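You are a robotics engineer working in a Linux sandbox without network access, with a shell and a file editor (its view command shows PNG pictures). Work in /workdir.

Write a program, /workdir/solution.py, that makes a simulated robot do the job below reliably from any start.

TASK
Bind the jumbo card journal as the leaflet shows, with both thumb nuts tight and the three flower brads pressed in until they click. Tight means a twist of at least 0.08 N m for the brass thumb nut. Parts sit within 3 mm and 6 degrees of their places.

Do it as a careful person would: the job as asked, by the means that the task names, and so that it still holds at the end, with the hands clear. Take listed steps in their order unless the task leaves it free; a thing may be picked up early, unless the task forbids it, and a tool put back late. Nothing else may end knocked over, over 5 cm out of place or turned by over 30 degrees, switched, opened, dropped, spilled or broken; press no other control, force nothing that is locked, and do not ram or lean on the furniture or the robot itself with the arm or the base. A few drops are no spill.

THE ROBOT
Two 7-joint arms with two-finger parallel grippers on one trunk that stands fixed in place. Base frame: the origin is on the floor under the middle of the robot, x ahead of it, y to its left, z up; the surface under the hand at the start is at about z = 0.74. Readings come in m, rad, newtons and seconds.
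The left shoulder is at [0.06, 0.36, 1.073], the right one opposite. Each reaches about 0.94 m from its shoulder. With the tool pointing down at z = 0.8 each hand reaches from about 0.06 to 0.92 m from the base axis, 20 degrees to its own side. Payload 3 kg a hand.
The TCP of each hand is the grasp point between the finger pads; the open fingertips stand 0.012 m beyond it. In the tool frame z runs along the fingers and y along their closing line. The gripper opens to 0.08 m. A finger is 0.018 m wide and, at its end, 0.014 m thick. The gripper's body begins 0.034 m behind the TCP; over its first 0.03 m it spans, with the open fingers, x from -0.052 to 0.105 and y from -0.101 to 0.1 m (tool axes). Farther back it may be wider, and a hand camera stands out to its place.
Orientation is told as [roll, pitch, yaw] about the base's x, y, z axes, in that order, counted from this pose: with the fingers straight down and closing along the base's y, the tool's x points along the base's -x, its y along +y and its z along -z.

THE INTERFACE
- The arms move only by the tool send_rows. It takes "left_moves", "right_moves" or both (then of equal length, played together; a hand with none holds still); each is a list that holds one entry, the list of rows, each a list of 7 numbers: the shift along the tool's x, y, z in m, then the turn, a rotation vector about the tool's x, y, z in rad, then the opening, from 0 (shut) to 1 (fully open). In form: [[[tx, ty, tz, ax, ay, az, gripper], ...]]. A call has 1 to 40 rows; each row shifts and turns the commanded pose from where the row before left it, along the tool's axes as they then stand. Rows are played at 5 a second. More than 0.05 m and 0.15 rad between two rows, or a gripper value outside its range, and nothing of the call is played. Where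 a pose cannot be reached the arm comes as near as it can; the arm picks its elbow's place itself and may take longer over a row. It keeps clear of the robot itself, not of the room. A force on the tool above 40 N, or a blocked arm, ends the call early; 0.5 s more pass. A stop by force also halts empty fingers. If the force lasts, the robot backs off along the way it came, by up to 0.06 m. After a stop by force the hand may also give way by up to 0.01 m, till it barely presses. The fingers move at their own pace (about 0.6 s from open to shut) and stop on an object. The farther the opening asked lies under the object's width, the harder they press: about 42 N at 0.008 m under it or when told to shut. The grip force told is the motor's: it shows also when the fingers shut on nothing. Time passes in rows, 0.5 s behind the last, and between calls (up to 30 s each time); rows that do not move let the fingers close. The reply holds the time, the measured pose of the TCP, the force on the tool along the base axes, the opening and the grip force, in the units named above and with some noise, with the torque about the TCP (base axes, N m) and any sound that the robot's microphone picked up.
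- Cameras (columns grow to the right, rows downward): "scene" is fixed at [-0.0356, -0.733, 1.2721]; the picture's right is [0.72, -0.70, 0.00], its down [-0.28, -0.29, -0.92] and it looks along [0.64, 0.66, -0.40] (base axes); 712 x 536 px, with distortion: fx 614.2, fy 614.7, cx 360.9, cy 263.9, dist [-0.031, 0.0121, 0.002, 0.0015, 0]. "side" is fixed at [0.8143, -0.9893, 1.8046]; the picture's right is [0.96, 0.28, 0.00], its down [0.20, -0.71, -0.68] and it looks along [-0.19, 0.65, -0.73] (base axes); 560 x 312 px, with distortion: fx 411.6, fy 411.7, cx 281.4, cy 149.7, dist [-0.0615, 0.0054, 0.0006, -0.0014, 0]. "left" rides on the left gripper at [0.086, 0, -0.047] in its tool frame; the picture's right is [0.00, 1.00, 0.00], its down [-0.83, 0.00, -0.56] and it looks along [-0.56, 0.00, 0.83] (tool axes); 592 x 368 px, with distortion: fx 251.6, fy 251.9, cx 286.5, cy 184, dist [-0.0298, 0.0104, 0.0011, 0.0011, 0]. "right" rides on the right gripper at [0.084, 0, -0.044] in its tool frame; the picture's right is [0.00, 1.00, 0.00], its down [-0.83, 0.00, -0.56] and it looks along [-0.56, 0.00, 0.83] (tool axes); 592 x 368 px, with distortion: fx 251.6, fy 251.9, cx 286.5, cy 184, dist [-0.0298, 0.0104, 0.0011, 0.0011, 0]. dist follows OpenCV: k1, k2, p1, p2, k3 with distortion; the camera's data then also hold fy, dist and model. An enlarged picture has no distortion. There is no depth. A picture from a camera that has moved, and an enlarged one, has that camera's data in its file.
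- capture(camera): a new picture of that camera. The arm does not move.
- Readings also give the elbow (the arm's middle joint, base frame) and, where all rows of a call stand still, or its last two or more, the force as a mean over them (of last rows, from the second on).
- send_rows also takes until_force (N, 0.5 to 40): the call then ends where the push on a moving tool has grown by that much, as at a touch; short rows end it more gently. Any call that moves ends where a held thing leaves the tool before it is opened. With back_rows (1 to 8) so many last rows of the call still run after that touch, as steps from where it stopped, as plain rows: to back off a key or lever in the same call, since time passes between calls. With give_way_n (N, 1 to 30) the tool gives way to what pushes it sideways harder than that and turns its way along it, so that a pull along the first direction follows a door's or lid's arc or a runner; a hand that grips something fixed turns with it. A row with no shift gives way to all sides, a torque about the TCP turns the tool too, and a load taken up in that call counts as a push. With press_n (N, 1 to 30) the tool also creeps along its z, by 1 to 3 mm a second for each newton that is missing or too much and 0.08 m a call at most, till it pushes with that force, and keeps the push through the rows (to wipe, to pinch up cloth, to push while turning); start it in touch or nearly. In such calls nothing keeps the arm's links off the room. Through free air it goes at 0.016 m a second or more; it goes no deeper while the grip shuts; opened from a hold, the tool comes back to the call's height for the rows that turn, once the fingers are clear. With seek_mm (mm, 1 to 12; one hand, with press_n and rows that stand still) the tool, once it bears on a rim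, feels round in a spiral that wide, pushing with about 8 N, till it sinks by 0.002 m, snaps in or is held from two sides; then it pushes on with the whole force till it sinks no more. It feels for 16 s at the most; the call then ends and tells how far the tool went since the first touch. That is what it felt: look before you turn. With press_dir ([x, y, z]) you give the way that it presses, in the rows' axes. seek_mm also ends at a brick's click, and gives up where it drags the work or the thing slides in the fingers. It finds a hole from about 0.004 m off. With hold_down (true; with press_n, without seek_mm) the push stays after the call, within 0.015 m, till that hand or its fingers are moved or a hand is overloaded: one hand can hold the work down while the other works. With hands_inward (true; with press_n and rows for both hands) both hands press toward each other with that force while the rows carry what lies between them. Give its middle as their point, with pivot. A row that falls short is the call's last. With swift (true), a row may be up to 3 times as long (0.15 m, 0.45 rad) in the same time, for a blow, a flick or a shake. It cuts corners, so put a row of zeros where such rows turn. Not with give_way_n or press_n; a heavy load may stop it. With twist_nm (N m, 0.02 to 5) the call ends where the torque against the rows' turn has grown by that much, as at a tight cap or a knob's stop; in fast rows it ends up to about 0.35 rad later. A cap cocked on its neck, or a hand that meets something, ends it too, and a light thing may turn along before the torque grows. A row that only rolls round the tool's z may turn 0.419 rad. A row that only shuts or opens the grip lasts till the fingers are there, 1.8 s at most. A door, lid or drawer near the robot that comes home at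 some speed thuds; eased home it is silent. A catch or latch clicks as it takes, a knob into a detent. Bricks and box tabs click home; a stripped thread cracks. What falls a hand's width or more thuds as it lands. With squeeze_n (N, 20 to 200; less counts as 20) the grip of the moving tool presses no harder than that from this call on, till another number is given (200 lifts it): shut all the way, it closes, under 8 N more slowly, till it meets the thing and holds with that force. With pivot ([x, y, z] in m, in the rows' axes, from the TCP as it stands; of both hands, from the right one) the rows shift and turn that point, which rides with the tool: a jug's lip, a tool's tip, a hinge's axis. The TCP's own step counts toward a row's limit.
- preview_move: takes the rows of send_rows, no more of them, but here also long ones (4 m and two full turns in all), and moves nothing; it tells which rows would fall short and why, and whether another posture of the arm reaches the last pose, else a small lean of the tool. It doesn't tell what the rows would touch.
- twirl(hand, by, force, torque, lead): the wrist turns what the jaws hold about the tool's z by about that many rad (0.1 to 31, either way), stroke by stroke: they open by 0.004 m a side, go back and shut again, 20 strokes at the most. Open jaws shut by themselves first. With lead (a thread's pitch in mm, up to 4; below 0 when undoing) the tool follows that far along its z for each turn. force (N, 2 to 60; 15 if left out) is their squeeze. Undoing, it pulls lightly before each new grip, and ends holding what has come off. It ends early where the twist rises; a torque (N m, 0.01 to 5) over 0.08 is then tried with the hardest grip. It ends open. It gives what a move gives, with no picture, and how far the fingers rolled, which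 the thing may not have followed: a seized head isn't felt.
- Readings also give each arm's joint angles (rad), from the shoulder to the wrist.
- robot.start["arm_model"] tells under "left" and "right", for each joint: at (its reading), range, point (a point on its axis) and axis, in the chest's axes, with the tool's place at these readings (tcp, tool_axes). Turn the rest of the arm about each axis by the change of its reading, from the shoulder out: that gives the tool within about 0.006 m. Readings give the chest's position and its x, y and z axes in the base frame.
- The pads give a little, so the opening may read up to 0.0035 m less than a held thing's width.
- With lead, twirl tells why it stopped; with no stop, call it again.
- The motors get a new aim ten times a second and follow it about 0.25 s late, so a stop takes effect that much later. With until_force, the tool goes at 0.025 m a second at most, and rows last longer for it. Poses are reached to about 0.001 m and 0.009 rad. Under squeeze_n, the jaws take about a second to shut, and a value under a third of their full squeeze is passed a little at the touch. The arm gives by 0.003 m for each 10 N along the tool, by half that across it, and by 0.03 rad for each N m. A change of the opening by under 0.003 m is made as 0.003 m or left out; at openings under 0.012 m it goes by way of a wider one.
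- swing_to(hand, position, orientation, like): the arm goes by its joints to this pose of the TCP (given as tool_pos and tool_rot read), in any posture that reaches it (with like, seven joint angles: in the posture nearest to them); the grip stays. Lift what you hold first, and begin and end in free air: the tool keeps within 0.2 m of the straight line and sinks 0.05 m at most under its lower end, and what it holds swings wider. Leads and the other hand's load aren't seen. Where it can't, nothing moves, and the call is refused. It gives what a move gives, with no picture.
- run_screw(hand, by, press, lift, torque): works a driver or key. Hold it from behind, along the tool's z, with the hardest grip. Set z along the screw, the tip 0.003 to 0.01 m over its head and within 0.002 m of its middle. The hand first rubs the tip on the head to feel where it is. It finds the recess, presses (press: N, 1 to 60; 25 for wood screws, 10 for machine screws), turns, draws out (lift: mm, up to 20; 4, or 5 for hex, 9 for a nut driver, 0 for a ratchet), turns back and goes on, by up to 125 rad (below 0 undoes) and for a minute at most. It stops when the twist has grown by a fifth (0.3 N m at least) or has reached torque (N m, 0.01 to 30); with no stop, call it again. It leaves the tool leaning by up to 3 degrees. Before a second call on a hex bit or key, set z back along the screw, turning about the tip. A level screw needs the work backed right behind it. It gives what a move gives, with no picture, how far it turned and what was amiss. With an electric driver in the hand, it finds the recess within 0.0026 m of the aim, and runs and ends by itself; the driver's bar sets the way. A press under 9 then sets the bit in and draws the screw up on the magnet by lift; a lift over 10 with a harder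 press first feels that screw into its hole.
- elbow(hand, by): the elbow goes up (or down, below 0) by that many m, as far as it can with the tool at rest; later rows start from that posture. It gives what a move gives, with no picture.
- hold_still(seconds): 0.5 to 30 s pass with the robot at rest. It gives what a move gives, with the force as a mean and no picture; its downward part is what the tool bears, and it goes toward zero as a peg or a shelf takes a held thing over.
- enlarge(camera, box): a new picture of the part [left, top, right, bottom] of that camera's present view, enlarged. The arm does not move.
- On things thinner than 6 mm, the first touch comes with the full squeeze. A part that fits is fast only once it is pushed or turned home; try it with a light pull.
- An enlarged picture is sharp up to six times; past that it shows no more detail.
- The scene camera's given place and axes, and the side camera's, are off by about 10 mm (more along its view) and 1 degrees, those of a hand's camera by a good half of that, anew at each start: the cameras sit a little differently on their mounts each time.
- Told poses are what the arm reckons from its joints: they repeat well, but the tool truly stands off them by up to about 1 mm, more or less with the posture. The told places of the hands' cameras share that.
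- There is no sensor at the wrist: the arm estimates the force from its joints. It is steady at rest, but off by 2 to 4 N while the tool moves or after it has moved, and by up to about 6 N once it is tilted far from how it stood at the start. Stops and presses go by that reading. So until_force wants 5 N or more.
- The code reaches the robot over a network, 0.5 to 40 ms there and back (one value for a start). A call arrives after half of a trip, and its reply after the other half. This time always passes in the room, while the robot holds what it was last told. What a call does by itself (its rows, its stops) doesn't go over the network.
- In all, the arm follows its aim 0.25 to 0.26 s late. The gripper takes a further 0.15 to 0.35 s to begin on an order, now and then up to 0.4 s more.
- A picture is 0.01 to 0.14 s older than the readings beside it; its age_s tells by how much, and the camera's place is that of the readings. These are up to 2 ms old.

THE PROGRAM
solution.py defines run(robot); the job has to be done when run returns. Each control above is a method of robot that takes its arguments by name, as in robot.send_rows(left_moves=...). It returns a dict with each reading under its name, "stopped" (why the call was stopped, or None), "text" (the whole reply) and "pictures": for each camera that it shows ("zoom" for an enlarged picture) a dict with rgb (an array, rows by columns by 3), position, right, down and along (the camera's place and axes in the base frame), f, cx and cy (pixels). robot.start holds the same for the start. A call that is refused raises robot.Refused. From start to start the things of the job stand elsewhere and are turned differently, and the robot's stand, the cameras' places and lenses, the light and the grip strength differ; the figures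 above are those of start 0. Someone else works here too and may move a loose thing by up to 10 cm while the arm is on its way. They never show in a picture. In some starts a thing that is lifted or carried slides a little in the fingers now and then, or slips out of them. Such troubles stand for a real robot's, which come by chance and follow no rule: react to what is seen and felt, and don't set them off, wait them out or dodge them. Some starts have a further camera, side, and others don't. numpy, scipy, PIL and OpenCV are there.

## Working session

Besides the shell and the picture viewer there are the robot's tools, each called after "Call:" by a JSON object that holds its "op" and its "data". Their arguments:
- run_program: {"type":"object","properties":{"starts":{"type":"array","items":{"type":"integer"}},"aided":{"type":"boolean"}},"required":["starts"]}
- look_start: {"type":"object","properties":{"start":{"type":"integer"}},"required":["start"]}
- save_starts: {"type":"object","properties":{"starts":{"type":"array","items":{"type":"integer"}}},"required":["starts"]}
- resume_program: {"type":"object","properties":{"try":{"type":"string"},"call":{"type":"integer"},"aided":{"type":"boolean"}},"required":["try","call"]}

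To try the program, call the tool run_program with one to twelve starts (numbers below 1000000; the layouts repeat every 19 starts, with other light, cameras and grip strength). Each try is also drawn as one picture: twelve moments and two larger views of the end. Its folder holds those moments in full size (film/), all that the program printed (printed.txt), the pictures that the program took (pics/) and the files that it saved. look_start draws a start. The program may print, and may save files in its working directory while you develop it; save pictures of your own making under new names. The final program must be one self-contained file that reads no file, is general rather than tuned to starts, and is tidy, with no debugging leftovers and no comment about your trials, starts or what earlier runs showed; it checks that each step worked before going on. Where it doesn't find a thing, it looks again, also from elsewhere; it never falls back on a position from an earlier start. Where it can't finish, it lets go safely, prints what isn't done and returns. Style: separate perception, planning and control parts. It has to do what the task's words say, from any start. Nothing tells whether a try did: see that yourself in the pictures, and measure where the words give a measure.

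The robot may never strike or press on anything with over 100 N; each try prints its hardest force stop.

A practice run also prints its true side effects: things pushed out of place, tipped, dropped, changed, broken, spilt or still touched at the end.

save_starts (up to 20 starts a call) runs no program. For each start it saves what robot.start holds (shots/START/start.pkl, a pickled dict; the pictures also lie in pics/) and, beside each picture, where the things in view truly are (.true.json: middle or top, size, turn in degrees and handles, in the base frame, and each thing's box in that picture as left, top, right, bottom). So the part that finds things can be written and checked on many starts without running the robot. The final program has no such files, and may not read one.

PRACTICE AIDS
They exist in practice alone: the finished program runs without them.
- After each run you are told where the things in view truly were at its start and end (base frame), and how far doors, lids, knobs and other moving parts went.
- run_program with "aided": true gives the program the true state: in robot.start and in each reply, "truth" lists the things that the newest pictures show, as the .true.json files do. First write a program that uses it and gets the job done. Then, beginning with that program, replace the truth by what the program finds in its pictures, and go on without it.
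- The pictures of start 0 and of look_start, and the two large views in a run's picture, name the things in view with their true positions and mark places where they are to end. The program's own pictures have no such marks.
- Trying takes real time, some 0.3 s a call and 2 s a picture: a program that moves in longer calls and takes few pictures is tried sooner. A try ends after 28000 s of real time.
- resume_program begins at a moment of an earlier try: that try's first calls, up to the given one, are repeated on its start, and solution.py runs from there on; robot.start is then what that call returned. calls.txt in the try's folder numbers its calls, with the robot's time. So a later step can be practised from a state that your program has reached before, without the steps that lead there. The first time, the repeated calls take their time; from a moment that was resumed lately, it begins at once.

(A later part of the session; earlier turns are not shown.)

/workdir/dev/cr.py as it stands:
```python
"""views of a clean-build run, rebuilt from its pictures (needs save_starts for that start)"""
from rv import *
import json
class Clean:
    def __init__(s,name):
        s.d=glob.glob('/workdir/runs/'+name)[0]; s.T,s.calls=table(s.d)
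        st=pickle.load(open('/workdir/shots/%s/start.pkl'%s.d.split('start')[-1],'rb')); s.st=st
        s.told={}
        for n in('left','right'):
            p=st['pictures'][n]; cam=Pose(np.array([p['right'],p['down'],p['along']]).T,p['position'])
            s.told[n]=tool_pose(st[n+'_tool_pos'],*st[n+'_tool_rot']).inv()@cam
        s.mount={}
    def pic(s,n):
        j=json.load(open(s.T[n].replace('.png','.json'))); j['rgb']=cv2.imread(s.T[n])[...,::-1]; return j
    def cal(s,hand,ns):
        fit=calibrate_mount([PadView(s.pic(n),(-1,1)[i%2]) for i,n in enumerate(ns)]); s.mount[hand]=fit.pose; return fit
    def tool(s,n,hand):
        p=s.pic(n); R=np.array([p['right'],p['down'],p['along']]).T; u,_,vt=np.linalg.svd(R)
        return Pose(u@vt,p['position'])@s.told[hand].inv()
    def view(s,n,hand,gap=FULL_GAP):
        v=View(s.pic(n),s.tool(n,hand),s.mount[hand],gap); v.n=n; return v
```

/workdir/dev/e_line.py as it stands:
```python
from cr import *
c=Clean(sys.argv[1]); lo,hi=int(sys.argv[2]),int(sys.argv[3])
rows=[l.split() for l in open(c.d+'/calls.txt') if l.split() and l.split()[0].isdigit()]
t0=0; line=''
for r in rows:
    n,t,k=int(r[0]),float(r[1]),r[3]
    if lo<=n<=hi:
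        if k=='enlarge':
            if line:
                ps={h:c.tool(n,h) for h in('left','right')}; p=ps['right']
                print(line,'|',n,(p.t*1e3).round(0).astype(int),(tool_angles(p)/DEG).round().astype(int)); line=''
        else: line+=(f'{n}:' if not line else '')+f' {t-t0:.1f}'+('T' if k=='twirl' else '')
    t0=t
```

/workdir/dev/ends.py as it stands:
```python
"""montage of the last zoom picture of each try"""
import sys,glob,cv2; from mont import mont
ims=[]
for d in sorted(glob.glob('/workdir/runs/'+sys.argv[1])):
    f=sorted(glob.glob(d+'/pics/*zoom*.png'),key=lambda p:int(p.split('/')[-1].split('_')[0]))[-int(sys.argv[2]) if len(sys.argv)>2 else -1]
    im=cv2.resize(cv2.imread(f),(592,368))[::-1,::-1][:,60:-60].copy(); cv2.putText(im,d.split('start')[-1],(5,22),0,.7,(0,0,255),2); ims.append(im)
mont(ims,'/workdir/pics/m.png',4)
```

Call:
{"op": "run_program", "data": {"starts": [270,271,272,273,274,275,276,277,278,279,280,281]}}

```text
start 270: the program ran to its end; ended at 1362 s after 1096 calls; force stops 0; side effects: none; picture: runs/036_start270/film.png
truly, at the start (base frame, m): brown spacer bead middle [0.625, -0.087, 0.754], turned 163.0 degrees; brown spacer bead middle [0.458, -0.025, 0.744], turned 156.0 degrees; green fern page middle [0.538, 0.163, 0.755], turned -88.0 degrees; white spacer bead middle [0.779, 0.002, 0.754], turned 61.0 degrees; white spacer bead middle [0.547, 0.014, 0.754], turned 99.0 degrees; pink aster page middle [0.783, 0.358, 0.755], turned 130.0 degrees; brown spacer bead middle [0.707, -0.346, 0.754], turned 179.0 degrees; brown spacer bead middle [0.504, -0.068, 0.744], turned -57.0 degrees; yellow daisy page middle [0.524, 0.359, 0.755], turned 93.0 degrees; white spacer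 bead middle [0.63, -0.157, 0.754], turned -166.0 degrees; white spacer bead middle [0.499, -0.183, 0.744], turned -156.0 degrees; blue finch page middle [0.737, 0.165, 0.755], turned -90.0 degrees; brown spacer bead middle [0.531, -0.336, 0.754], turned 155.0 degrees; brown spacer bead middle [0.481, -0.273, 0.744], turned 143.0 degrees; front cover middle [0.737, -0.13, 0.764], turned -90.0 degrees; brass thumb nut middle [0.653, -0.247, 0.757], turned 89.0 degrees
truly, at the end (base frame, m): brown spacer bead middle [0.701, 0.063, 0.757], turned 134.0 degrees; brown spacer bead middle [0.701, 0.064, 0.778], turned -137.0 degrees; green fern page middle [0.665, 0.021, 0.767], turned -90.0 degrees; white spacer bead middle [0.629, 0.063, 0.767], turned 118.0 degrees; white spacer bead middle [0.701, 0.063, 0.767], turned 71.0 degrees; pink aster page middle [0.665, 0.021, 0.777], turned -89.0 degrees; brown spacer bead middle [0.701, 0.063, 0.799], turned -179.0 degrees; brown spacer bead middle [0.629, 0.062, 0.757], turned -13.0 degrees; yellow daisy page middle [0.666, 0.021, 0.787], turned -89.0 degrees; white spacer bead middle [0.701, 0.063, 0.788], turned 166.0 degrees; white spacer bead middle [0.629, 0.063, 0.788], turned -112.0 degrees; blue finch page middle [0.666, 0.021, 0.798], turned -89.0 degrees; brown spacer bead middle [0.629, 0.063, 0.778], turned 128.0 degrees; front cover middle [0.665, 0.02, 0.809], turned -90.0 degrees; brass thumb nut middle [0.701, 0.063, 0.814], turned 74.0 degrees; brass thumb nut middle [0.629, 0.063, 0.814], turned 23.0 degrees
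white bead: it no longer lies where it was seen.
The journal is bound: both nuts are tight and the three brads have clicked.

start 271: the program ran to its end; ended at 1330 s after 1086 calls; force stops 0; side effects: none; picture: runs/036_start271/film.png
truly, at the start (base frame, m): brown spacer bead middle [0.666, -0.033, 0.754], turned -76.0 degrees; brown spacer bead middle [0.658, -0.248, 0.754], turned -148.0 degrees; green fern page middle [0.643, 0.215, 0.755], turned -90.0 degrees; white spacer bead middle [0.817, 0.016, 0.754], turned -121.0 degrees; white spacer bead middle [0.585, -0.028, 0.754], turned -103.0 degrees; pink aster page middle [0.798, 0.383, 0.755], turned -131.0 degrees; brown spacer bead middle [0.693, -0.237, 0.754], turned -17.0 degrees; brown spacer bead middle [0.441, -0.064, 0.744], turned 122.0 degrees; yellow daisy page middle [0.612, 0.432, 0.755], turned -33.0 degrees; white spacer bead middle [0.853, 0.057, 0.754], turned 101.0 degrees; white spacer bead middle [0.585, -0.13, 0.754], turned -23.0 degrees; blue finch page middle [0.787, 0.215, 0.755], turned -90.0 degrees; brown spacer bead middle [0.503, -0.06, 0.744], turned -114.0 degrees; brown spacer bead middle [0.533, 0.015, 0.744], turned 126.0 degrees; front cover middle [0.787, -0.08, 0.764], turned -90.0 degrees; brass thumb nut middle [0.752, -0.264, 0.757], turned -112.0 degrees
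truly, at the end (base frame, m): brown spacer bead middle [0.751, 0.113, 0.757], turned -41.0 degrees; brown spacer bead middle [0.68, 0.113, 0.799], turned -155.0 degrees; green fern page middle [0.716, 0.071, 0.767], turned -90.0 degrees; white spacer bead middle [0.679, 0.113, 0.767], turned -125.0 degrees; white spacer bead middle [0.751, 0.113, 0.767], turned -38.0 degrees; pink aster page middle [0.716, 0.071, 0.777], turned -90.0 degrees; brown spacer bead middle [0.751, 0.113, 0.799], turned 4.0 degrees; brown spacer bead middle [0.679, 0.113, 0.778], turned 170.0 degrees; yellow daisy page middle [0.715, 0.071, 0.787], turned -90.0 degrees; white spacer bead middle [0.68, 0.113, 0.788], turned -97.0 degrees; white spacer bead middle [0.751, 0.113, 0.788], turned 51.0 degrees; blue finch page middle [0.715, 0.071, 0.798], turned -90.0 degrees; brown spacer bead middle [0.751, 0.113, 0.778], turned -39.0 degrees; brown spacer bead middle [0.679, 0.113, 0.757], turned 127.0 degrees; front cover middle [0.715, 0.07, 0.809], turned -91.0 degrees; brass thumb nut middle [0.751, 0.113, 0.814], turned -127.0 degrees
white bead: it slipped out of the fingers.
The journal is bound: both nuts are tight and the three brads have clicked.

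start 272: the program ran to its end; ended at 1508 s after 1217 calls; force stops 0; side effects: none; picture: runs/036_start272/film.png
truly, at the start (base frame, m): brown spacer bead middle [0.764, -0.153, 0.754], turned -34.0 degrees; brown spacer bead middle [0.503, -0.159, 0.744], turned -126.0 degrees; green fern page middle [0.593, 0.065, 0.755], turned -90.0 degrees; white spacer bead middle [0.758, -0.09, 0.754], turned -125.0 degrees; white spacer bead middle [0.476, -0.095, 0.744], turned -21.0 degrees; pink aster page middle [0.785, 0.257, 0.755], turned 60.0 degrees; brown spacer bead middle [0.67, -0.341, 0.754], turned 137.0 degrees; brown spacer bead middle [0.383, -0.242, 0.744], turned 25.0 degrees; yellow daisy page middle [0.53, 0.224, 0.755], turned -97.0 degrees; white spacer bead middle [0.773, -0.033, 0.754], turned -112.0 degrees; white spacer bead middle [0.505, -0.404, 0.744], turned 139.0 degrees; blue finch page middle [0.737, 0.065, 0.755], turned -90.0 degrees; brown spacer bead middle [0.44, -0.193, 0.744], turned -31.0 degrees; brown spacer bead middle [0.556, -0.066, 0.754], turned -70.0 degrees; front cover middle [0.737, -0.23, 0.764], turned -90.0 degrees; brass thumb nut middle [0.758, -0.479, 0.747], turned -168.0 degrees
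truly, at the end (base frame, m): brown spacer bead middle [0.701, -0.037, 0.757], turned -81.0 degrees; brown spacer bead middle [0.701, -0.036, 0.778], turned -94.0 degrees; green fern page middle [0.666, -0.079, 0.767], turned -89.0 degrees; white spacer bead middle [0.629, -0.037, 0.767], turned -110.0 degrees; white spacer bead middle [0.701, -0.037, 0.788], turned -66.0 degrees; pink aster page middle [0.666, -0.079, 0.777], turned -90.0 degrees; brown spacer bead middle [0.701, -0.036, 0.799], turned 121.0 degrees; brown spacer bead middle [0.629, -0.037, 0.799], turned -5.0 degrees; yellow daisy page middle [0.666, -0.08, 0.787], turned -89.0 degrees; white spacer bead middle [0.702, -0.036, 0.767], turned -127.0 degrees; blue finch page middle [0.666, -0.079, 0.798], turned -90.0 degrees; brown spacer bead middle [0.629, -0.037, 0.778], turned -62.0 degrees; brown spacer bead middle [0.63, -0.037, 0.757], turned -115.0 degrees; front cover middle [0.665, -0.08, 0.809], turned -90.0 degrees; brass thumb nut middle [0.629, -0.037, 0.814], turned 158.0 degrees; brass thumb nut middle [0.701, -0.037, 0.814], turned -172.0 degrees
brad: it slipped out of the fingers.
The journal is bound: both nuts are tight and the three brads have clicked.

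start 273: the program ran to its end; ended at 1348 s after 1105 calls; force stops 0; side effects: none; picture: runs/036_start273/film.png
truly, at the start (base frame, m): brown spacer bead middle [0.813, -0.111, 0.754], turned 55.0 degrees; brown spacer bead middle [0.446, -0.404, 0.744], turned 1.0 degrees; green fern page middle [0.631, 0.06, 0.755], turned -173.0 degrees; white spacer bead middle [0.833, -0.044, 0.754], turned 92.0 degrees; white spacer bead middle [0.397, -0.3, 0.744], turned -142.0 degrees; pink aster page middle [0.856, 0.235, 0.755], turned -150.0 degrees; brown spacer bead middle [0.83, -0.314, 0.754], turned -15.0 degrees; brown spacer bead middle [0.554, -0.082, 0.744], turned -40.0 degrees; yellow daisy page middle [0.578, 0.244, 0.755], turned 21.0 degrees; white spacer bead middle [0.854, -0.126, 0.754], turned 20.0 degrees; white spacer bead middle [0.494, 0.031, 0.744], turned -130.0 degrees; blue finch page middle [0.787, 0.065, 0.755], turned -90.0 degrees; brown spacer bead middle [0.568, -0.463, 0.744], turned 136.0 degrees; brown spacer bead middle [0.477, -0.04, 0.744], turned -163.0 degrees; front cover middle [0.787, -0.23, 0.764], turned -90.0 degrees; brass thumb nut middle [0.876, -0.369, 0.749], turned 165.0 degrees
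truly, at the end (base frame, m): brown spacer bead middle [0.751, -0.037, 0.757], turned 75.0 degrees; green fern page middle [0.715, -0.08, 0.767], turned -91.0 degrees; white spacer bead middle [0.679, -0.037, 0.767], turned 34.0 degrees; pink aster page middle [0.714, -0.08, 0.777], turned -91.0 degrees; brown spacer bead middle [0.679, -0.037, 0.778], turned -36.0 degrees; brown spacer bead middle [0.679, -0.037, 0.757], turned -7.0 degrees; yellow daisy page middle [0.714, -0.08, 0.787], turned -90.0 degrees; white spacer bead middle [0.679, -0.037, 0.788], turned 35.0 degrees; white spacer bead middle [0.751, -0.037, 0.767], turned 170.0 degrees; blue finch page middle [0.715, -0.08, 0.798], turned -90.0 degrees; brown spacer bead middle [0.751, -0.037, 0.778], turned 143.0 degrees; front cover middle [0.716, -0.079, 0.809], turned -90.0 degrees; brass thumb nut middle [0.751, -0.037, 0.814], turned 142.0 degrees; brass thumb nut middle [0.679, -0.037, 0.814], turned -115.0 degrees; flower brad middle [0.675, -0.09, 0.806], turned -43.0 degrees; flower brad middle [0.675, -0.065, 0.806], turned 61.0 degrees
brown bead: it no longer lies where it was seen.
nut: the hand did not arrive.
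The journal is bound: both nuts are tight and the three brads have clicked.

start 274: the program ran to its end; ended at 1236 s after 1018 calls; force stops 0; side effects: none; picture: runs/036_start274/film.png
truly, at the start (base frame, m): brown spacer bead middle [0.802, 0.115, 0.754], turned -134.0 degrees; brown spacer bead middle [0.419, 0.152, 0.744], turned -61.0 degrees; green fern page middle [0.593, 0.265, 0.755], turned -90.0 degrees; white spacer bead middle [0.71, 0.045, 0.754], turned -87.0 degrees; white spacer bead middle [0.419, -0.091, 0.744], turned -10.0 degrees; pink aster page middle [0.784, 0.483, 0.755], turned 141.0 degrees; brown spacer bead middle [0.661, -0.162, 0.754], turned -128.0 degrees; brown spacer bead middle [0.576, 0.119, 0.754], turned 65.0 degrees; yellow daisy page middle [0.522, 0.44, 0.755], turned 47.0 degrees; white spacer bead middle [0.824, 0.058, 0.747], turned 94.0 degrees; white spacer bead middle [0.46, 0.081, 0.744], turned -44.0 degrees; blue finch page middle [0.737, 0.265, 0.755], turned -90.0 degrees; brown spacer bead middle [0.558, -0.058, 0.754], turned -177.0 degrees; brown spacer bead middle [0.43, 0.209, 0.744], turned 46.0 degrees; front cover middle [0.737, -0.03, 0.764], turned -90.0 degrees; brass thumb nut middle [0.727, -0.108, 0.757], turned -86.0 degrees
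truly, at the end (base frame, m): brown spacer bead middle [0.701, 0.163, 0.757], turned -119.0 degrees; brown spacer bead middle [0.701, 0.163, 0.799], turned -18.0 degrees; green fern page middle [0.666, 0.121, 0.767], turned -90.0 degrees; white spacer bead middle [0.701, 0.163, 0.767], turned -13.0 degrees; white spacer bead middle [0.701, 0.163, 0.788], turned 66.0 degrees; pink aster page middle [0.665, 0.121, 0.777], turned -90.0 degrees; brown spacer bead middle [0.629, 0.164, 0.799], turned -145.0 degrees; brown spacer bead middle [0.63, 0.164, 0.757], turned 65.0 degrees; yellow daisy page middle [0.665, 0.121, 0.787], turned -90.0 degrees; white spacer bead middle [0.629, 0.163, 0.788], turned 125.0 degrees; white spacer bead middle [0.629, 0.163, 0.767], turned -126.0 degrees; blue finch page middle [0.665, 0.121, 0.798], turned -90.0 degrees; brown spacer bead middle [0.701, 0.163, 0.778], turned -102.0 degrees; brown spacer bead middle [0.629, 0.163, 0.778], turned -38.0 degrees; front cover middle [0.665, 0.121, 0.809], turned -90.0 degrees; brass thumb nut middle [0.701, 0.163, 0.814], turned -54.0 degrees
The journal is bound: both nuts are tight and the three brads have clicked.

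start 275: the program ran to its end; ended at 1455 s after 1152 calls; force stops 0; side effects: none; picture: runs/036_start275/film.png
truly, at the start (base frame, m): brown spacer bead middle [0.629, -0.094, 0.754], turned -76.0 degrees; brown spacer bead middle [0.56, 0.043, 0.754], turned 169.0 degrees; green fern page middle [0.593, 0.165, 0.755], turned -90.0 degrees; white spacer bead middle [0.759, 0.045, 0.754], turned 44.0 degrees; white spacer bead middle [0.384, -0.237, 0.744], turned -22.0 degrees; pink aster page middle [0.728, 0.327, 0.755], turned 83.0 degrees; brown spacer bead middle [0.691, -0.358, 0.748], turned -16.0 degrees; brown spacer bead middle [0.473, 0.047, 0.744], turned -50.0 degrees; yellow daisy page middle [0.569, 0.331, 0.755], turned -169.0 degrees; white spacer bead middle [0.623, -0.147, 0.754], turned 38.0 degrees; white spacer bead middle [0.502, 0.192, 0.747], turned -83.0 degrees; blue finch page middle [0.737, 0.165, 0.755], turned -90.0 degrees; brown spacer bead middle [0.571, -0.282, 0.754], turned -14.0 degrees; brown spacer bead middle [0.46, 0.008, 0.744], turned 54.0 degrees; front cover middle [0.737, -0.13, 0.764], turned -90.0 degrees; brass thumb nut middle [0.683, -0.238, 0.757], turned 33.0 degrees
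truly, at the end (base frame, m): brown spacer bead middle [0.701, 0.063, 0.778], turned -3.0 degrees; brown spacer bead middle [0.701, 0.063, 0.757], turned -178.0 degrees; green fern page middle [0.666, 0.02, 0.767], turned -90.0 degrees; white spacer bead middle [0.701, 0.063, 0.767], turned 73.0 degrees; white spacer bead middle [0.701, 0.062, 0.788], turned -51.0 degrees; pink aster page middle [0.665, 0.02, 0.777], turned -90.0 degrees; brown spacer bead middle [0.629, 0.063, 0.757], turned -6.0 degrees; yellow daisy page middle [0.666, 0.02, 0.787], turned -90.0 degrees; white spacer bead middle [0.63, 0.063, 0.767], turned 94.0 degrees; white spacer bead middle [0.63, 0.063, 0.788], turned -65.0 degrees; blue finch page middle [0.666, 0.021, 0.798], turned -90.0 degrees; brown spacer bead middle [0.702, 0.063, 0.799], turned 16.0 degrees; brown spacer bead middle [0.63, 0.063, 0.778], turned 113.0 degrees; front cover middle [0.665, 0.02, 0.809], turned -90.0 degrees; brass thumb nut middle [0.701, 0.063, 0.814], turned 18.0 degrees; brass thumb nut middle [0.629, 0.063, 0.814], turned 2.0 degrees
The journal is bound: both nuts are tight and the three brads have clicked.

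start 276: the program ran to its end; ended at 1352 s after 1076 calls; force stops 0; side effects: none; picture: runs/036_start276/film.png
truly, at the start (base frame, m): brown spacer bead middle [0.796, 0.082, 0.754], turned 112.0 degrees; brown spacer bead middle [0.501, 0.01, 0.744], turned -53.0 degrees; green fern page middle [0.593, 0.165, 0.755], turned -90.0 degrees; white spacer bead middle [0.635, -0.164, 0.754], turned -90.0 degrees; white spacer bead middle [0.366, -0.224, 0.744], turned -77.0 degrees; pink aster page middle [0.741, 0.328, 0.755], turned 91.0 degrees; brown spacer bead middle [0.673, -0.305, 0.754], turned 36.0 degrees; brown spacer bead middle [0.594, -0.14, 0.754], turned 2.0 degrees; yellow daisy page middle [0.566, 0.317, 0.755], turned 102.0 degrees; white spacer bead middle [0.766, 0.026, 0.754], turned 96.0 degrees; white spacer bead middle [0.408, 0.032, 0.744], turned -113.0 degrees; blue finch page middle [0.737, 0.165, 0.755], turned -90.0 degrees; brown spacer bead middle [0.548, -0.177, 0.754], turned 107.0 degrees; brown spacer bead middle [0.553, 0.008, 0.754], turned 169.0 degrees; front cover middle [0.737, -0.13, 0.764], turned -90.0 degrees; brass thumb nut middle [0.84, -0.243, 0.747], turned 70.0 degrees
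truly, at the end (base frame, m): brown spacer bead middle [0.701, 0.063, 0.757], turned 112.0 degrees; brown spacer bead middle [0.701, 0.063, 0.778], turned -87.0 degrees; green fern page middle [0.665, 0.02, 0.767], turned -90.0 degrees; white spacer bead middle [0.701, 0.063, 0.788], turned -124.0 degrees; white spacer bead middle [0.629, 0.063, 0.788], turned -113.0 degrees; pink aster page middle [0.665, 0.021, 0.777], turned -90.0 degrees; brown spacer bead middle [0.63, 0.064, 0.799], turned 33.0 degrees; brown spacer bead middle [0.629, 0.063, 0.778], turned 62.0 degrees; yellow daisy page middle [0.665, 0.021, 0.787], turned -90.0 degrees; white spacer bead middle [0.701, 0.063, 0.767], turned 125.0 degrees; white spacer bead middle [0.629, 0.063, 0.767], turned -54.0 degrees; blue finch page middle [0.665, 0.021, 0.798], turned -90.0 degrees; brown spacer bead middle [0.701, 0.063, 0.799], turned 170.0 degrees; brown spacer bead middle [0.629, 0.063, 0.757], turned -131.0 degrees; front cover middle [0.665, 0.021, 0.809], turned -90.0 degrees; brass thumb nut middle [0.629, 0.063, 0.814], turned -76.0 degrees
green page: it no longer lies where it was seen.
The journal is bound: both nuts are tight and the three brads have clicked.

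start 277: the program ran to its end; ended at 1333 s after 1067 calls; force stops 0; side effects: none; picture: runs/036_start277/film.png
truly, at the start (base frame, m): brown spacer bead middle [0.608, -0.12, 0.754], turned -80.0 degrees; brown spacer bead middle [0.454, -0.261, 0.744], turned -110.0 degrees; green fern page middle [0.593, 0.115, 0.755], turned -90.0 degrees; white spacer bead middle [0.803, -0.058, 0.754], turned 80.0 degrees; white spacer bead middle [0.474, 0.079, 0.744], turned 95.0 degrees; pink aster page middle [0.707, 0.338, 0.755], turned 172.0 degrees; brown spacer bead middle [0.825, -0.385, 0.744], turned 36.0 degrees; brown spacer bead middle [0.422, -0.135, 0.744], turned 86.0 degrees; yellow daisy page middle [0.498, 0.272, 0.754], turned 144.0 degrees; white spacer bead middle [0.754, -0.004, 0.754], turned 171.0 degrees; white spacer bead middle [0.518, 0.01, 0.754], turned -115.0 degrees; blue finch page middle [0.746, 0.172, 0.755], turned 177.0 degrees; brown spacer bead middle [0.579, 0.004, 0.754], turned 95.0 degrees; brown spacer bead middle [0.381, -0.246, 0.744], turned -74.0 degrees; front cover middle [0.737, -0.18, 0.764], turned -90.0 degrees; brass thumb nut middle [0.712, -0.359, 0.757], turned 93.0 degrees
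truly, at the end (base frame, m): brown spacer bead middle [0.701, 0.012, 0.757], turned -36.0 degrees; brown spacer bead middle [0.701, 0.012, 0.778], turned -140.0 degrees; green fern page middle [0.665, -0.03, 0.767], turned -90.0 degrees; white spacer bead middle [0.629, 0.013, 0.788], turned 81.0 degrees; white spacer bead middle [0.629, 0.013, 0.767], turned 139.0 degrees; pink aster page middle [0.665, -0.03, 0.777], turned -90.0 degrees; brown spacer bead middle [0.629, 0.013, 0.799], turned 67.0 degrees; yellow daisy page middle [0.664, -0.03, 0.787], turned -90.0 degrees; white spacer bead middle [0.701, 0.012, 0.788], turned 26.0 degrees; white spacer bead middle [0.701, 0.012, 0.767], turned -173.0 degrees; blue finch page middle [0.665, -0.03, 0.798], turned -90.0 degrees; brown spacer bead middle [0.701, 0.013, 0.799], turned -55.0 degrees; brown spacer bead middle [0.629, 0.013, 0.778], turned -133.0 degrees; front cover middle [0.665, -0.029, 0.809], turned -90.0 degrees; brass thumb nut middle [0.629, 0.013, 0.814], turned 81.0 degrees; brass thumb nut middle [0.701, 0.013, 0.814], turned -83.0 degrees
brown bead: it no longer lies where it was seen.
The journal is bound: both nuts are tight and the three brads have clicked.

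start 278: the program ran to its end; ended at 1243 s after 1021 calls; force stops 0; side effects: none; picture: runs/036_start278/film.png
truly, at the start (base frame, m): brown spacer bead middle [0.685, -0.03, 0.754], turned -90.0 degrees; brown spacer bead middle [0.469, -0.058, 0.744], turned 161.0 degrees; green fern page middle [0.566, 0.17, 0.755], turned 85.0 degrees; white spacer bead middle [0.67, -0.069, 0.754], turned 85.0 degrees; white spacer bead middle [0.592, 0.089, 0.754], turned 79.0 degrees; pink aster page middle [0.842, 0.385, 0.755], turned -72.0 degrees; brown spacer bead middle [0.805, -0.165, 0.754], turned -100.0 degrees; brown spacer bead middle [0.572, -0.09, 0.754], turned -180.0 degrees; yellow daisy page middle [0.597, 0.358, 0.755], turned 110.0 degrees; white spacer bead middle [0.806, 0.066, 0.754], turned 65.0 degrees; white spacer bead middle [0.646, 0.262, 0.754], turned -96.0 degrees; blue finch page middle [0.787, 0.215, 0.755], turned -90.0 degrees; brown spacer bead middle [0.652, -0.32, 0.744], turned 21.0 degrees; brown spacer bead middle [0.465, 0.042, 0.744], turned 151.0 degrees; front cover middle [0.787, -0.08, 0.764], turned -90.0 degrees; brass thumb nut middle [0.863, -0.264, 0.757], turned -57.0 degrees
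truly, at the end (base frame, m): brown spacer bead middle [0.751, 0.112, 0.757], turned -51.0 degrees; brown spacer bead middle [0.68, 0.113, 0.778], turned -140.0 degrees; green fern page middle [0.716, 0.07, 0.767], turned -90.0 degrees; white spacer bead middle [0.751, 0.112, 0.788], turned 125.0 degrees; white spacer bead middle [0.751, 0.112, 0.767], turned 93.0 degrees; pink aster page middle [0.716, 0.07, 0.777], turned -90.0 degrees; brown spacer bead middle [0.751, 0.112, 0.799], turned -145.0 degrees; brown spacer bead middle [0.751, 0.112, 0.778], turned -121.0 degrees; yellow daisy page middle [0.716, 0.071, 0.787], turned -90.0 degrees; white spacer bead middle [0.679, 0.112, 0.788], turned 85.0 degrees; white spacer bead middle [0.679, 0.112, 0.767], turned -81.0 degrees; blue finch page middle [0.716, 0.07, 0.798], turned -90.0 degrees; brown spacer bead middle [0.68, 0.113, 0.799], turned 6.0 degrees; brown spacer bead middle [0.679, 0.112, 0.757], turned -163.0 degrees; front cover middle [0.715, 0.07, 0.809], turned -90.0 degrees; brass thumb nut middle [0.751, 0.112, 0.814], turned -55.0 degrees
The journal is bound: both nuts are tight and the three brads have clicked.

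start 279: the program ran to its end; ended at 1605 s after 1269 calls; force stops 0; side effects: none; picture: runs/036_start279/film.png
truly, at the start (base frame, m): brown spacer bead middle [0.809, 0.029, 0.754], turned 12.0 degrees; brown spacer bead middle [0.582, -0.218, 0.754], turned 5.0 degrees; green fern page middle [0.593, 0.165, 0.755], turned -90.0 degrees; white spacer bead middle [0.615, -0.172, 0.754], turned 85.0 degrees; white spacer bead middle [0.557, 0.035, 0.754], turned 157.0 degrees; pink aster page middle [0.73, 0.357, 0.755], turned 89.0 degrees; brown spacer bead middle [0.655, -0.303, 0.754], turned 26.0 degrees; brown spacer bead middle [0.47, 0.04, 0.744], turned -52.0 degrees; yellow daisy page middle [0.593, 0.3, 0.755], turned -90.0 degrees; white spacer bead middle [0.788, -0.013, 0.754], turned 57.0 degrees; white spacer bead middle [0.502, 0.17, 0.744], turned -82.0 degrees; blue finch page middle [0.737, 0.165, 0.755], turned -90.0 degrees; brown spacer bead middle [0.453, -0.231, 0.744], turned 20.0 degrees; brown spacer bead middle [0.373, -0.111, 0.744], turned 103.0 degrees; front cover middle [0.737, -0.13, 0.764], turned -90.0 degrees; brass thumb nut middle [0.789, -0.29, 0.757], turned 8.0 degrees
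truly, at the end (base frame, m): brown spacer bead middle [0.63, 0.063, 0.799], turned -168.0 degrees; brown spacer bead middle [0.63, 0.063, 0.757], turned -12.0 degrees; green fern page middle [0.665, 0.021, 0.767], turned -90.0 degrees; white spacer bead middle [0.702, 0.063, 0.788], turned 54.0 degrees; white spacer bead middle [0.702, 0.063, 0.767], turned 96.0 degrees; pink aster page middle [0.666, 0.021, 0.777], turned -90.0 degrees; brown spacer bead middle [0.702, 0.063, 0.778], turned 8.0 degrees; brown spacer bead middle [0.702, 0.063, 0.757], turned -4.0 degrees; yellow daisy page middle [0.666, 0.021, 0.787], turned -90.0 degrees; white spacer bead middle [0.63, 0.063, 0.788], turned 66.0 degrees; white spacer bead middle [0.63, 0.063, 0.767], turned -112.0 degrees; blue finch page middle [0.666, 0.021, 0.798], turned -90.0 degrees; brown spacer bead middle [0.702, 0.063, 0.799], turned 5.0 degrees; brown spacer bead middle [0.63, 0.063, 0.778], turned 173.0 degrees; front cover middle [0.666, 0.021, 0.809], turned -90.0 degrees; brass thumb nut middle [0.701, 0.063, 0.814], turned -7.0 degrees
front cover: it slipped out of the fingers.
brad: it slipped out of the fingers.
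brad: the hand did not arrive.
brad: it no longer lies where it was seen.
The journal is bound: both nuts are tight and the three brads have clicked.

start 280: the program ran to its end; ended at 1402 s after 1058 calls; force stops 0; side effects: none; picture: runs/036_start280/film.png
truly, at the start (base frame, m): brown spacer bead middle [0.863, -0.064, 0.754], turned 115.0 degrees; brown spacer bead middle [0.512, -0.034, 0.744], turned -78.0 degrees; green fern page middle [0.643, 0.115, 0.755], turned -90.0 degrees; white spacer bead middle [0.837, -0.012, 0.754], turned 2.0 degrees; white spacer bead middle [0.466, -0.217, 0.744], turned -148.0 degrees; pink aster page middle [0.856, 0.321, 0.755], turned -85.0 degrees; brown spacer bead middle [0.788, -0.324, 0.754], turned -173.0 degrees; brown spacer bead middle [0.61, -0.223, 0.754], turned 104.0 degrees; yellow daisy page middle [0.55, 0.289, 0.754], turned -55.0 degrees; white spacer bead middle [0.818, -0.043, 0.754], turned -176.0 degrees; white spacer bead middle [0.511, -0.087, 0.744], turned 28.0 degrees; blue finch page middle [0.787, 0.115, 0.755], turned -90.0 degrees; brown spacer bead middle [0.521, -0.175, 0.744], turned 149.0 degrees; brown spacer bead middle [0.388, -0.152, 0.744], turned 38.0 degrees; front cover middle [0.787, -0.18, 0.764], turned -90.0 degrees; brass thumb nut middle [0.695, -0.398, 0.757], turned -108.0 degrees
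truly, at the end (base frame, m): brown spacer bead middle [0.68, 0.014, 0.799], turned 10.0 degrees; brown spacer bead middle [0.751, 0.013, 0.757], turned -8.0 degrees; green fern page middle [0.716, -0.03, 0.767], turned -90.0 degrees; white spacer bead middle [0.68, 0.013, 0.767], turned -96.0 degrees; white spacer bead middle [0.68, 0.013, 0.788], turned -175.0 degrees; pink aster page middle [0.716, -0.03, 0.777], turned -90.0 degrees; brown spacer bead middle [0.752, 0.013, 0.799], turned 157.0 degrees; brown spacer bead middle [0.752, 0.014, 0.778], turned 51.0 degrees; yellow daisy page middle [0.716, -0.03, 0.787], turned -90.0 degrees; white spacer bead middle [0.752, 0.013, 0.788], turned -88.0 degrees; white spacer bead middle [0.752, 0.014, 0.767], turned 84.0 degrees; blue finch page middle [0.716, -0.03, 0.798], turned -90.0 degrees; brown spacer bead middle [0.68, 0.013, 0.757], turned -133.0 degrees; brown spacer bead middle [0.68, 0.013, 0.778], turned 112.0 degrees; front cover middle [0.715, -0.029, 0.809], turned -90.0 degrees; brass thumb nut middle [0.751, 0.013, 0.814], turned -128.0 degrees
white bead: it no longer lies where it was seen.
The journal is bound: both nuts are tight and the three brads have clicked.

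start 281: the program ran to its end; ended at 1313 s after 1113 calls; force stops 0; side effects: none; picture: runs/036_start281/film.png
truly, at the start (base frame, m): brown spacer bead middle [0.735, -0.03, 0.754], turned -90.0 degrees; brown spacer bead middle [0.623, -0.329, 0.744], turned -43.0 degrees; green fern page middle [0.693, 0.215, 0.755], turned -90.0 degrees; white spacer bead middle [0.735, -0.114, 0.754], turned -90.0 degrees; white spacer bead middle [0.691, -0.21, 0.754], turned 22.0 degrees; pink aster page middle [0.923, 0.386, 0.754], turned -19.0 degrees; brown spacer bead middle [0.899, -0.2, 0.754], turned -48.0 degrees; brown spacer bead middle [0.579, 0.095, 0.744], turned -69.0 degrees; yellow daisy page middle [0.682, 0.407, 0.755], turned -4.0 degrees; white spacer bead middle [0.892, 0.137, 0.754], turned -101.0 degrees; white spacer bead middle [0.527, -0.002, 0.744], turned -164.0 degrees; blue finch page middle [0.837, 0.215, 0.755], turned -90.0 degrees; brown spacer bead middle [0.576, -0.02, 0.744], turned 138.0 degrees; brown spacer bead middle [0.452, -0.113, 0.744], turned 36.0 degrees; front cover middle [0.837, -0.08, 0.764], turned -90.0 degrees; brass thumb nut middle [0.846, -0.171, 0.757], turned 163.0 degrees
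truly, at the end (base frame, m): brown spacer bead middle [0.801, 0.113, 0.757], turned -36.0 degrees; brown spacer bead middle [0.801, 0.113, 0.799], turned -10.0 degrees; green fern page middle [0.765, 0.071, 0.767], turned -90.0 degrees; white spacer bead middle [0.801, 0.113, 0.788], turned -80.0 degrees; white spacer bead middle [0.729, 0.113, 0.788], turned 8.0 degrees; pink aster page middle [0.766, 0.071, 0.777], turned -89.0 degrees; brown spacer bead middle [0.729, 0.113, 0.799], turned -20.0 degrees; brown spacer bead middle [0.729, 0.112, 0.757], turned -38.0 degrees; yellow daisy page middle [0.765, 0.071, 0.787], turned -90.0 degrees; white spacer bead middle [0.801, 0.113, 0.767], turned -80.0 degrees; white spacer bead middle [0.729, 0.113, 0.767], turned -140.0 degrees; blue finch page middle [0.766, 0.07, 0.798], turned -90.0 degrees; brown spacer bead middle [0.801, 0.113, 0.778], turned -175.0 degrees; front cover middle [0.765, 0.071, 0.809], turned -90.0 degrees; brass thumb nut middle [0.801, 0.113, 0.814], turned -116.0 degrees; brass thumb nut middle [0.729, 0.113, 0.814], turned 132.0 degrees
The journal is bound: both nuts are tight and the three brads have clicked.
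```

```bash
cd /workdir
cmp solution.py dev/solution_036.py && cmp solution.py runs/036_start270/solution.py && echo "solution.py = tried version"; dev/py dev/ends.py '036*' 3
```

```text
solution.py = tried version
```

View /workdir/pics/m.png

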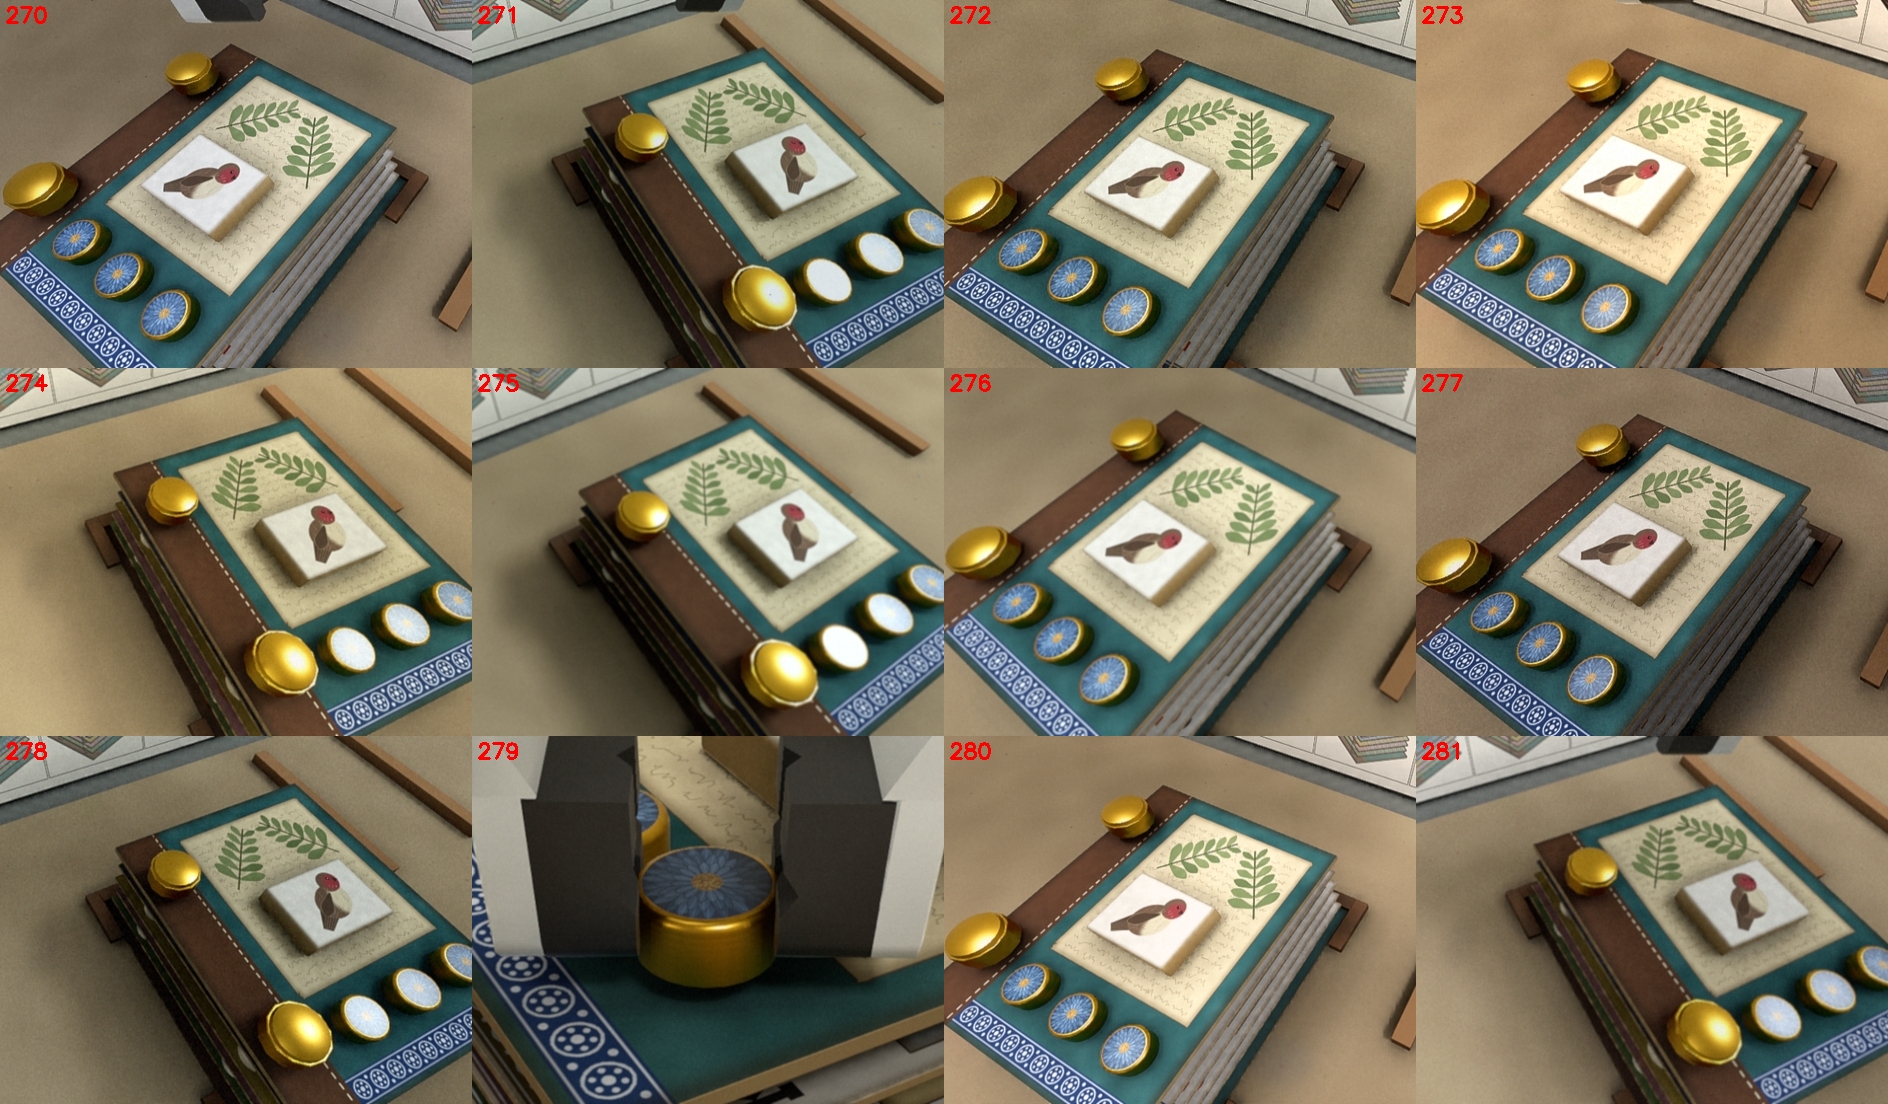

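Call:
{"op": "save_starts", "data": {"starts": [273,279]}}

```text
shots/273: start.pkl, pics/000_scene.true.json, pics/000_right.true.json, pics/000_left.true.json, pics/000_side.true.json
shots/279: start.pkl, pics/000_scene.true.json, pics/000_right.true.json, pics/000_left.true.json, pics/000_side.true.json
```

```bash
cd /workdir && dev/py dev/e_line.py 036_start279 1040 1269 | cut -c1-130; tail -22 runs/036_start279/calls.txt | tr '\n' ';'; python3 dev/pic.py 036_start279 1236-1269 -c 4 -s 0.7
```

```text
1040: 0.7 | 1041 [ 736 -220 1063] [0 0 0]
1047: 4.6 0.8 2.6 0.7 0.7 | 1052 [550  75 824] [  0   0 -39]
1053: 1.8 0.7 0.7 | 1056 [482 -75 842] [  0   0 -39]
1057: 1.6 0.7 | 1059 [456  45 811] [  0   0 -39]
1060: 8.7 0.7 4.0 0.7 0.8 | 1065 [481  16 786] [ -1 -30  75]
1066: 2.3 1.8 1.5 | 1069 [481  13 786] [ -1 -30  75]
1070: 3.7 0.8 2.1 1.3 1.9 2.6 0.8 | 1077 [518 -40 821] [ 0  0 43]
1078: 1.7 0.7 | 1080 [438 104 838] [ 0  0 43]
1081: 1.7 0.7 0.8 | 1084 [395 -44 840] [ 0  0 43]
1085: 5.2 1.3 | 1087 [441  -5 785] [  0 -30  65]
1088: 2.1 2.6 1.5 | 1091 [441  -5 785] [  0 -30  65]
1092: 3.8 0.7 2.1 1.5 2.0 2.4 0.7 | 1099 [517 -40 822] [ 0  0 43]
1100: 1.7 0.8 | 1102 [437 103 839] [ 0  0 43]
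1103: 1.7 0.8 | 1105 [394 -43 840] [ 0  0 43]
1106: 6.5 0.7 3.4 0.7 0.7 | 1111 [623  35 854] [  0  -2 -60]
1112: 1.4 0.7 | 1114 [678  31 855] [  0  -2 -60]
1115: 1.5 0.8 | 1117 [600 -14 855] [  0  -2 -60]
1118: 3.3 0.8 | 1120 [434  -7 784] [   0   37 -137]
1121: 2.9 1.9 1.5 3.3 0.8 0.7 | 1127 [624  35 850] [  0  -2 -60]
1128: 1.6 | 1129 [624  37 828] [  0  -2 -60]
1130: 4.2 | 1131 [624  37 821] [  0  -2 -60]
1132: 0.7 1.3 1.4 | 1135 [624  37 850] [  0  -2 -60]
1136: 1.3 0.7 2.1 1.5 4.3 0.7 0.8 3.6 0.7 0.8 | 1146 [623   8 856] [ 0  0 45]
1147: 1.3 0.8 | 1149 [676  -3 856] [ 0  0 45]
1150: 1.1 0.7 0.8 0.7 0.7 0.7 2.3 0.7 | 1158 [ 570 -165  822] [ 0  0 29]
1159: 1.7 0.8 | 1161 [528  -6 838] [ 0  0 29]
1162: 1.7 0.7 | 1164 [ 451 -139  840] [ 0  0 29]
1165: 5.0 0.8 5.1 0.7 | 1169 [570  19 854] [   0    0 -135]
1170: 1.4 0.7 0.8 | 1173 [623   8 854] [   0    0 -135]
1174: 1.3 0.7 | 1176 [634 -46 855] [   0    0 -135]
1177: 2.3 0.7 | 1179 [ 503 -108  786] [  0   0 180]
1180: 2.2 1.9 1.6 2.3 0.7 0.7 | 1186 [623   8 850] [   0    0 -135]
1187: 1.7 | 1188 [624   9 825] [   0    0 -135]
1189: 4.2 | 1190 [624   9 818] [   1    0 -135]
1191: 0.8 1.3 1.3 | 1194 [624   9 849] [   0    0 -135]
1195: 1.3 0.8 2.1 1.5 5.4 0.8 3.5 0.7 0.7 | 1204 [624 -17 855] [ 0 -1 60]
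1205: 1.3 0.7 | 1207 [678 -14 855] [ 0 -1 60]
1208: 1.6 0.7 | 1210 [601  32 855] [ 0 -1 60]
1211: 2.4 0.7 | 1213 [ 553 -239  804] [ 0  0 60]
1214: 1.6 2.4 0.7 | 1217 [ 601 -311  836] [ 0  0 14]
1218: 1.8 0.7 0.7 | 1221 [ 603 -147  853] [ 0  0 14]
1222: 1.6 0.7 0.7 | 1225 [ 530 -244  822] [ 0  0 14]
1226: 6.2 0.8 | 1228 [624 -17 854] [ 0  0 60]
1229: 1.3 0.7 | 1231 [677 -13 855] [ 0 -1 60]
1232: 1.5 0.7 | 1234 [600  32 855] [ 0  0 60]
1235: 2.3 0.7 | 1237 [ 549 -235  804] [ 0  0 30]
1238: 2.4 1.7 1.6 2.1 0.7 | 1243 [624 -17 851] [ 0  0 60]
1244: 1.6 | 1245 [624 -16 831] [ 0  0 60]
1246: 4.2 | 1247 [624 -16 824] [ 0  0 60]
1248: 0.7 1.3 1.4 | 1251 [625 -16 850] [ 0  0 60]
1252: 1.5 0.7 2.1 1.6 1.8 0.7 | 1258 [730 -61 908] [ 0  0 32]
1248 1580.2 s send_rows;1249 1581.5 s send_rows;1250 1582.9 s send_rows;1251 1582.9 s enlarge;1252 1584.4 s send_rows;1253 1585.1 s send_rows;1254 1587.2 s send_rows;1255 1588.8 s send_rows;1256 1590.6 s send_rows;1257 1591.3 s send_rows;1258 1591.3 s enlarge;1259 1592.5 s send_rows;1260 1593.3 s send_rows;1261 1594.0 s send_rows;1262 1594.7 s send_rows;1263 1595.4 s send_rows;1264 1596.2 s send_rows;1265 1596.9 s send_rows;1266 1597.6 s send_rows;1267 1598.4 s send_rows;1268 1604.7 s send_rows;1269 1605.4 s send_rows;
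```

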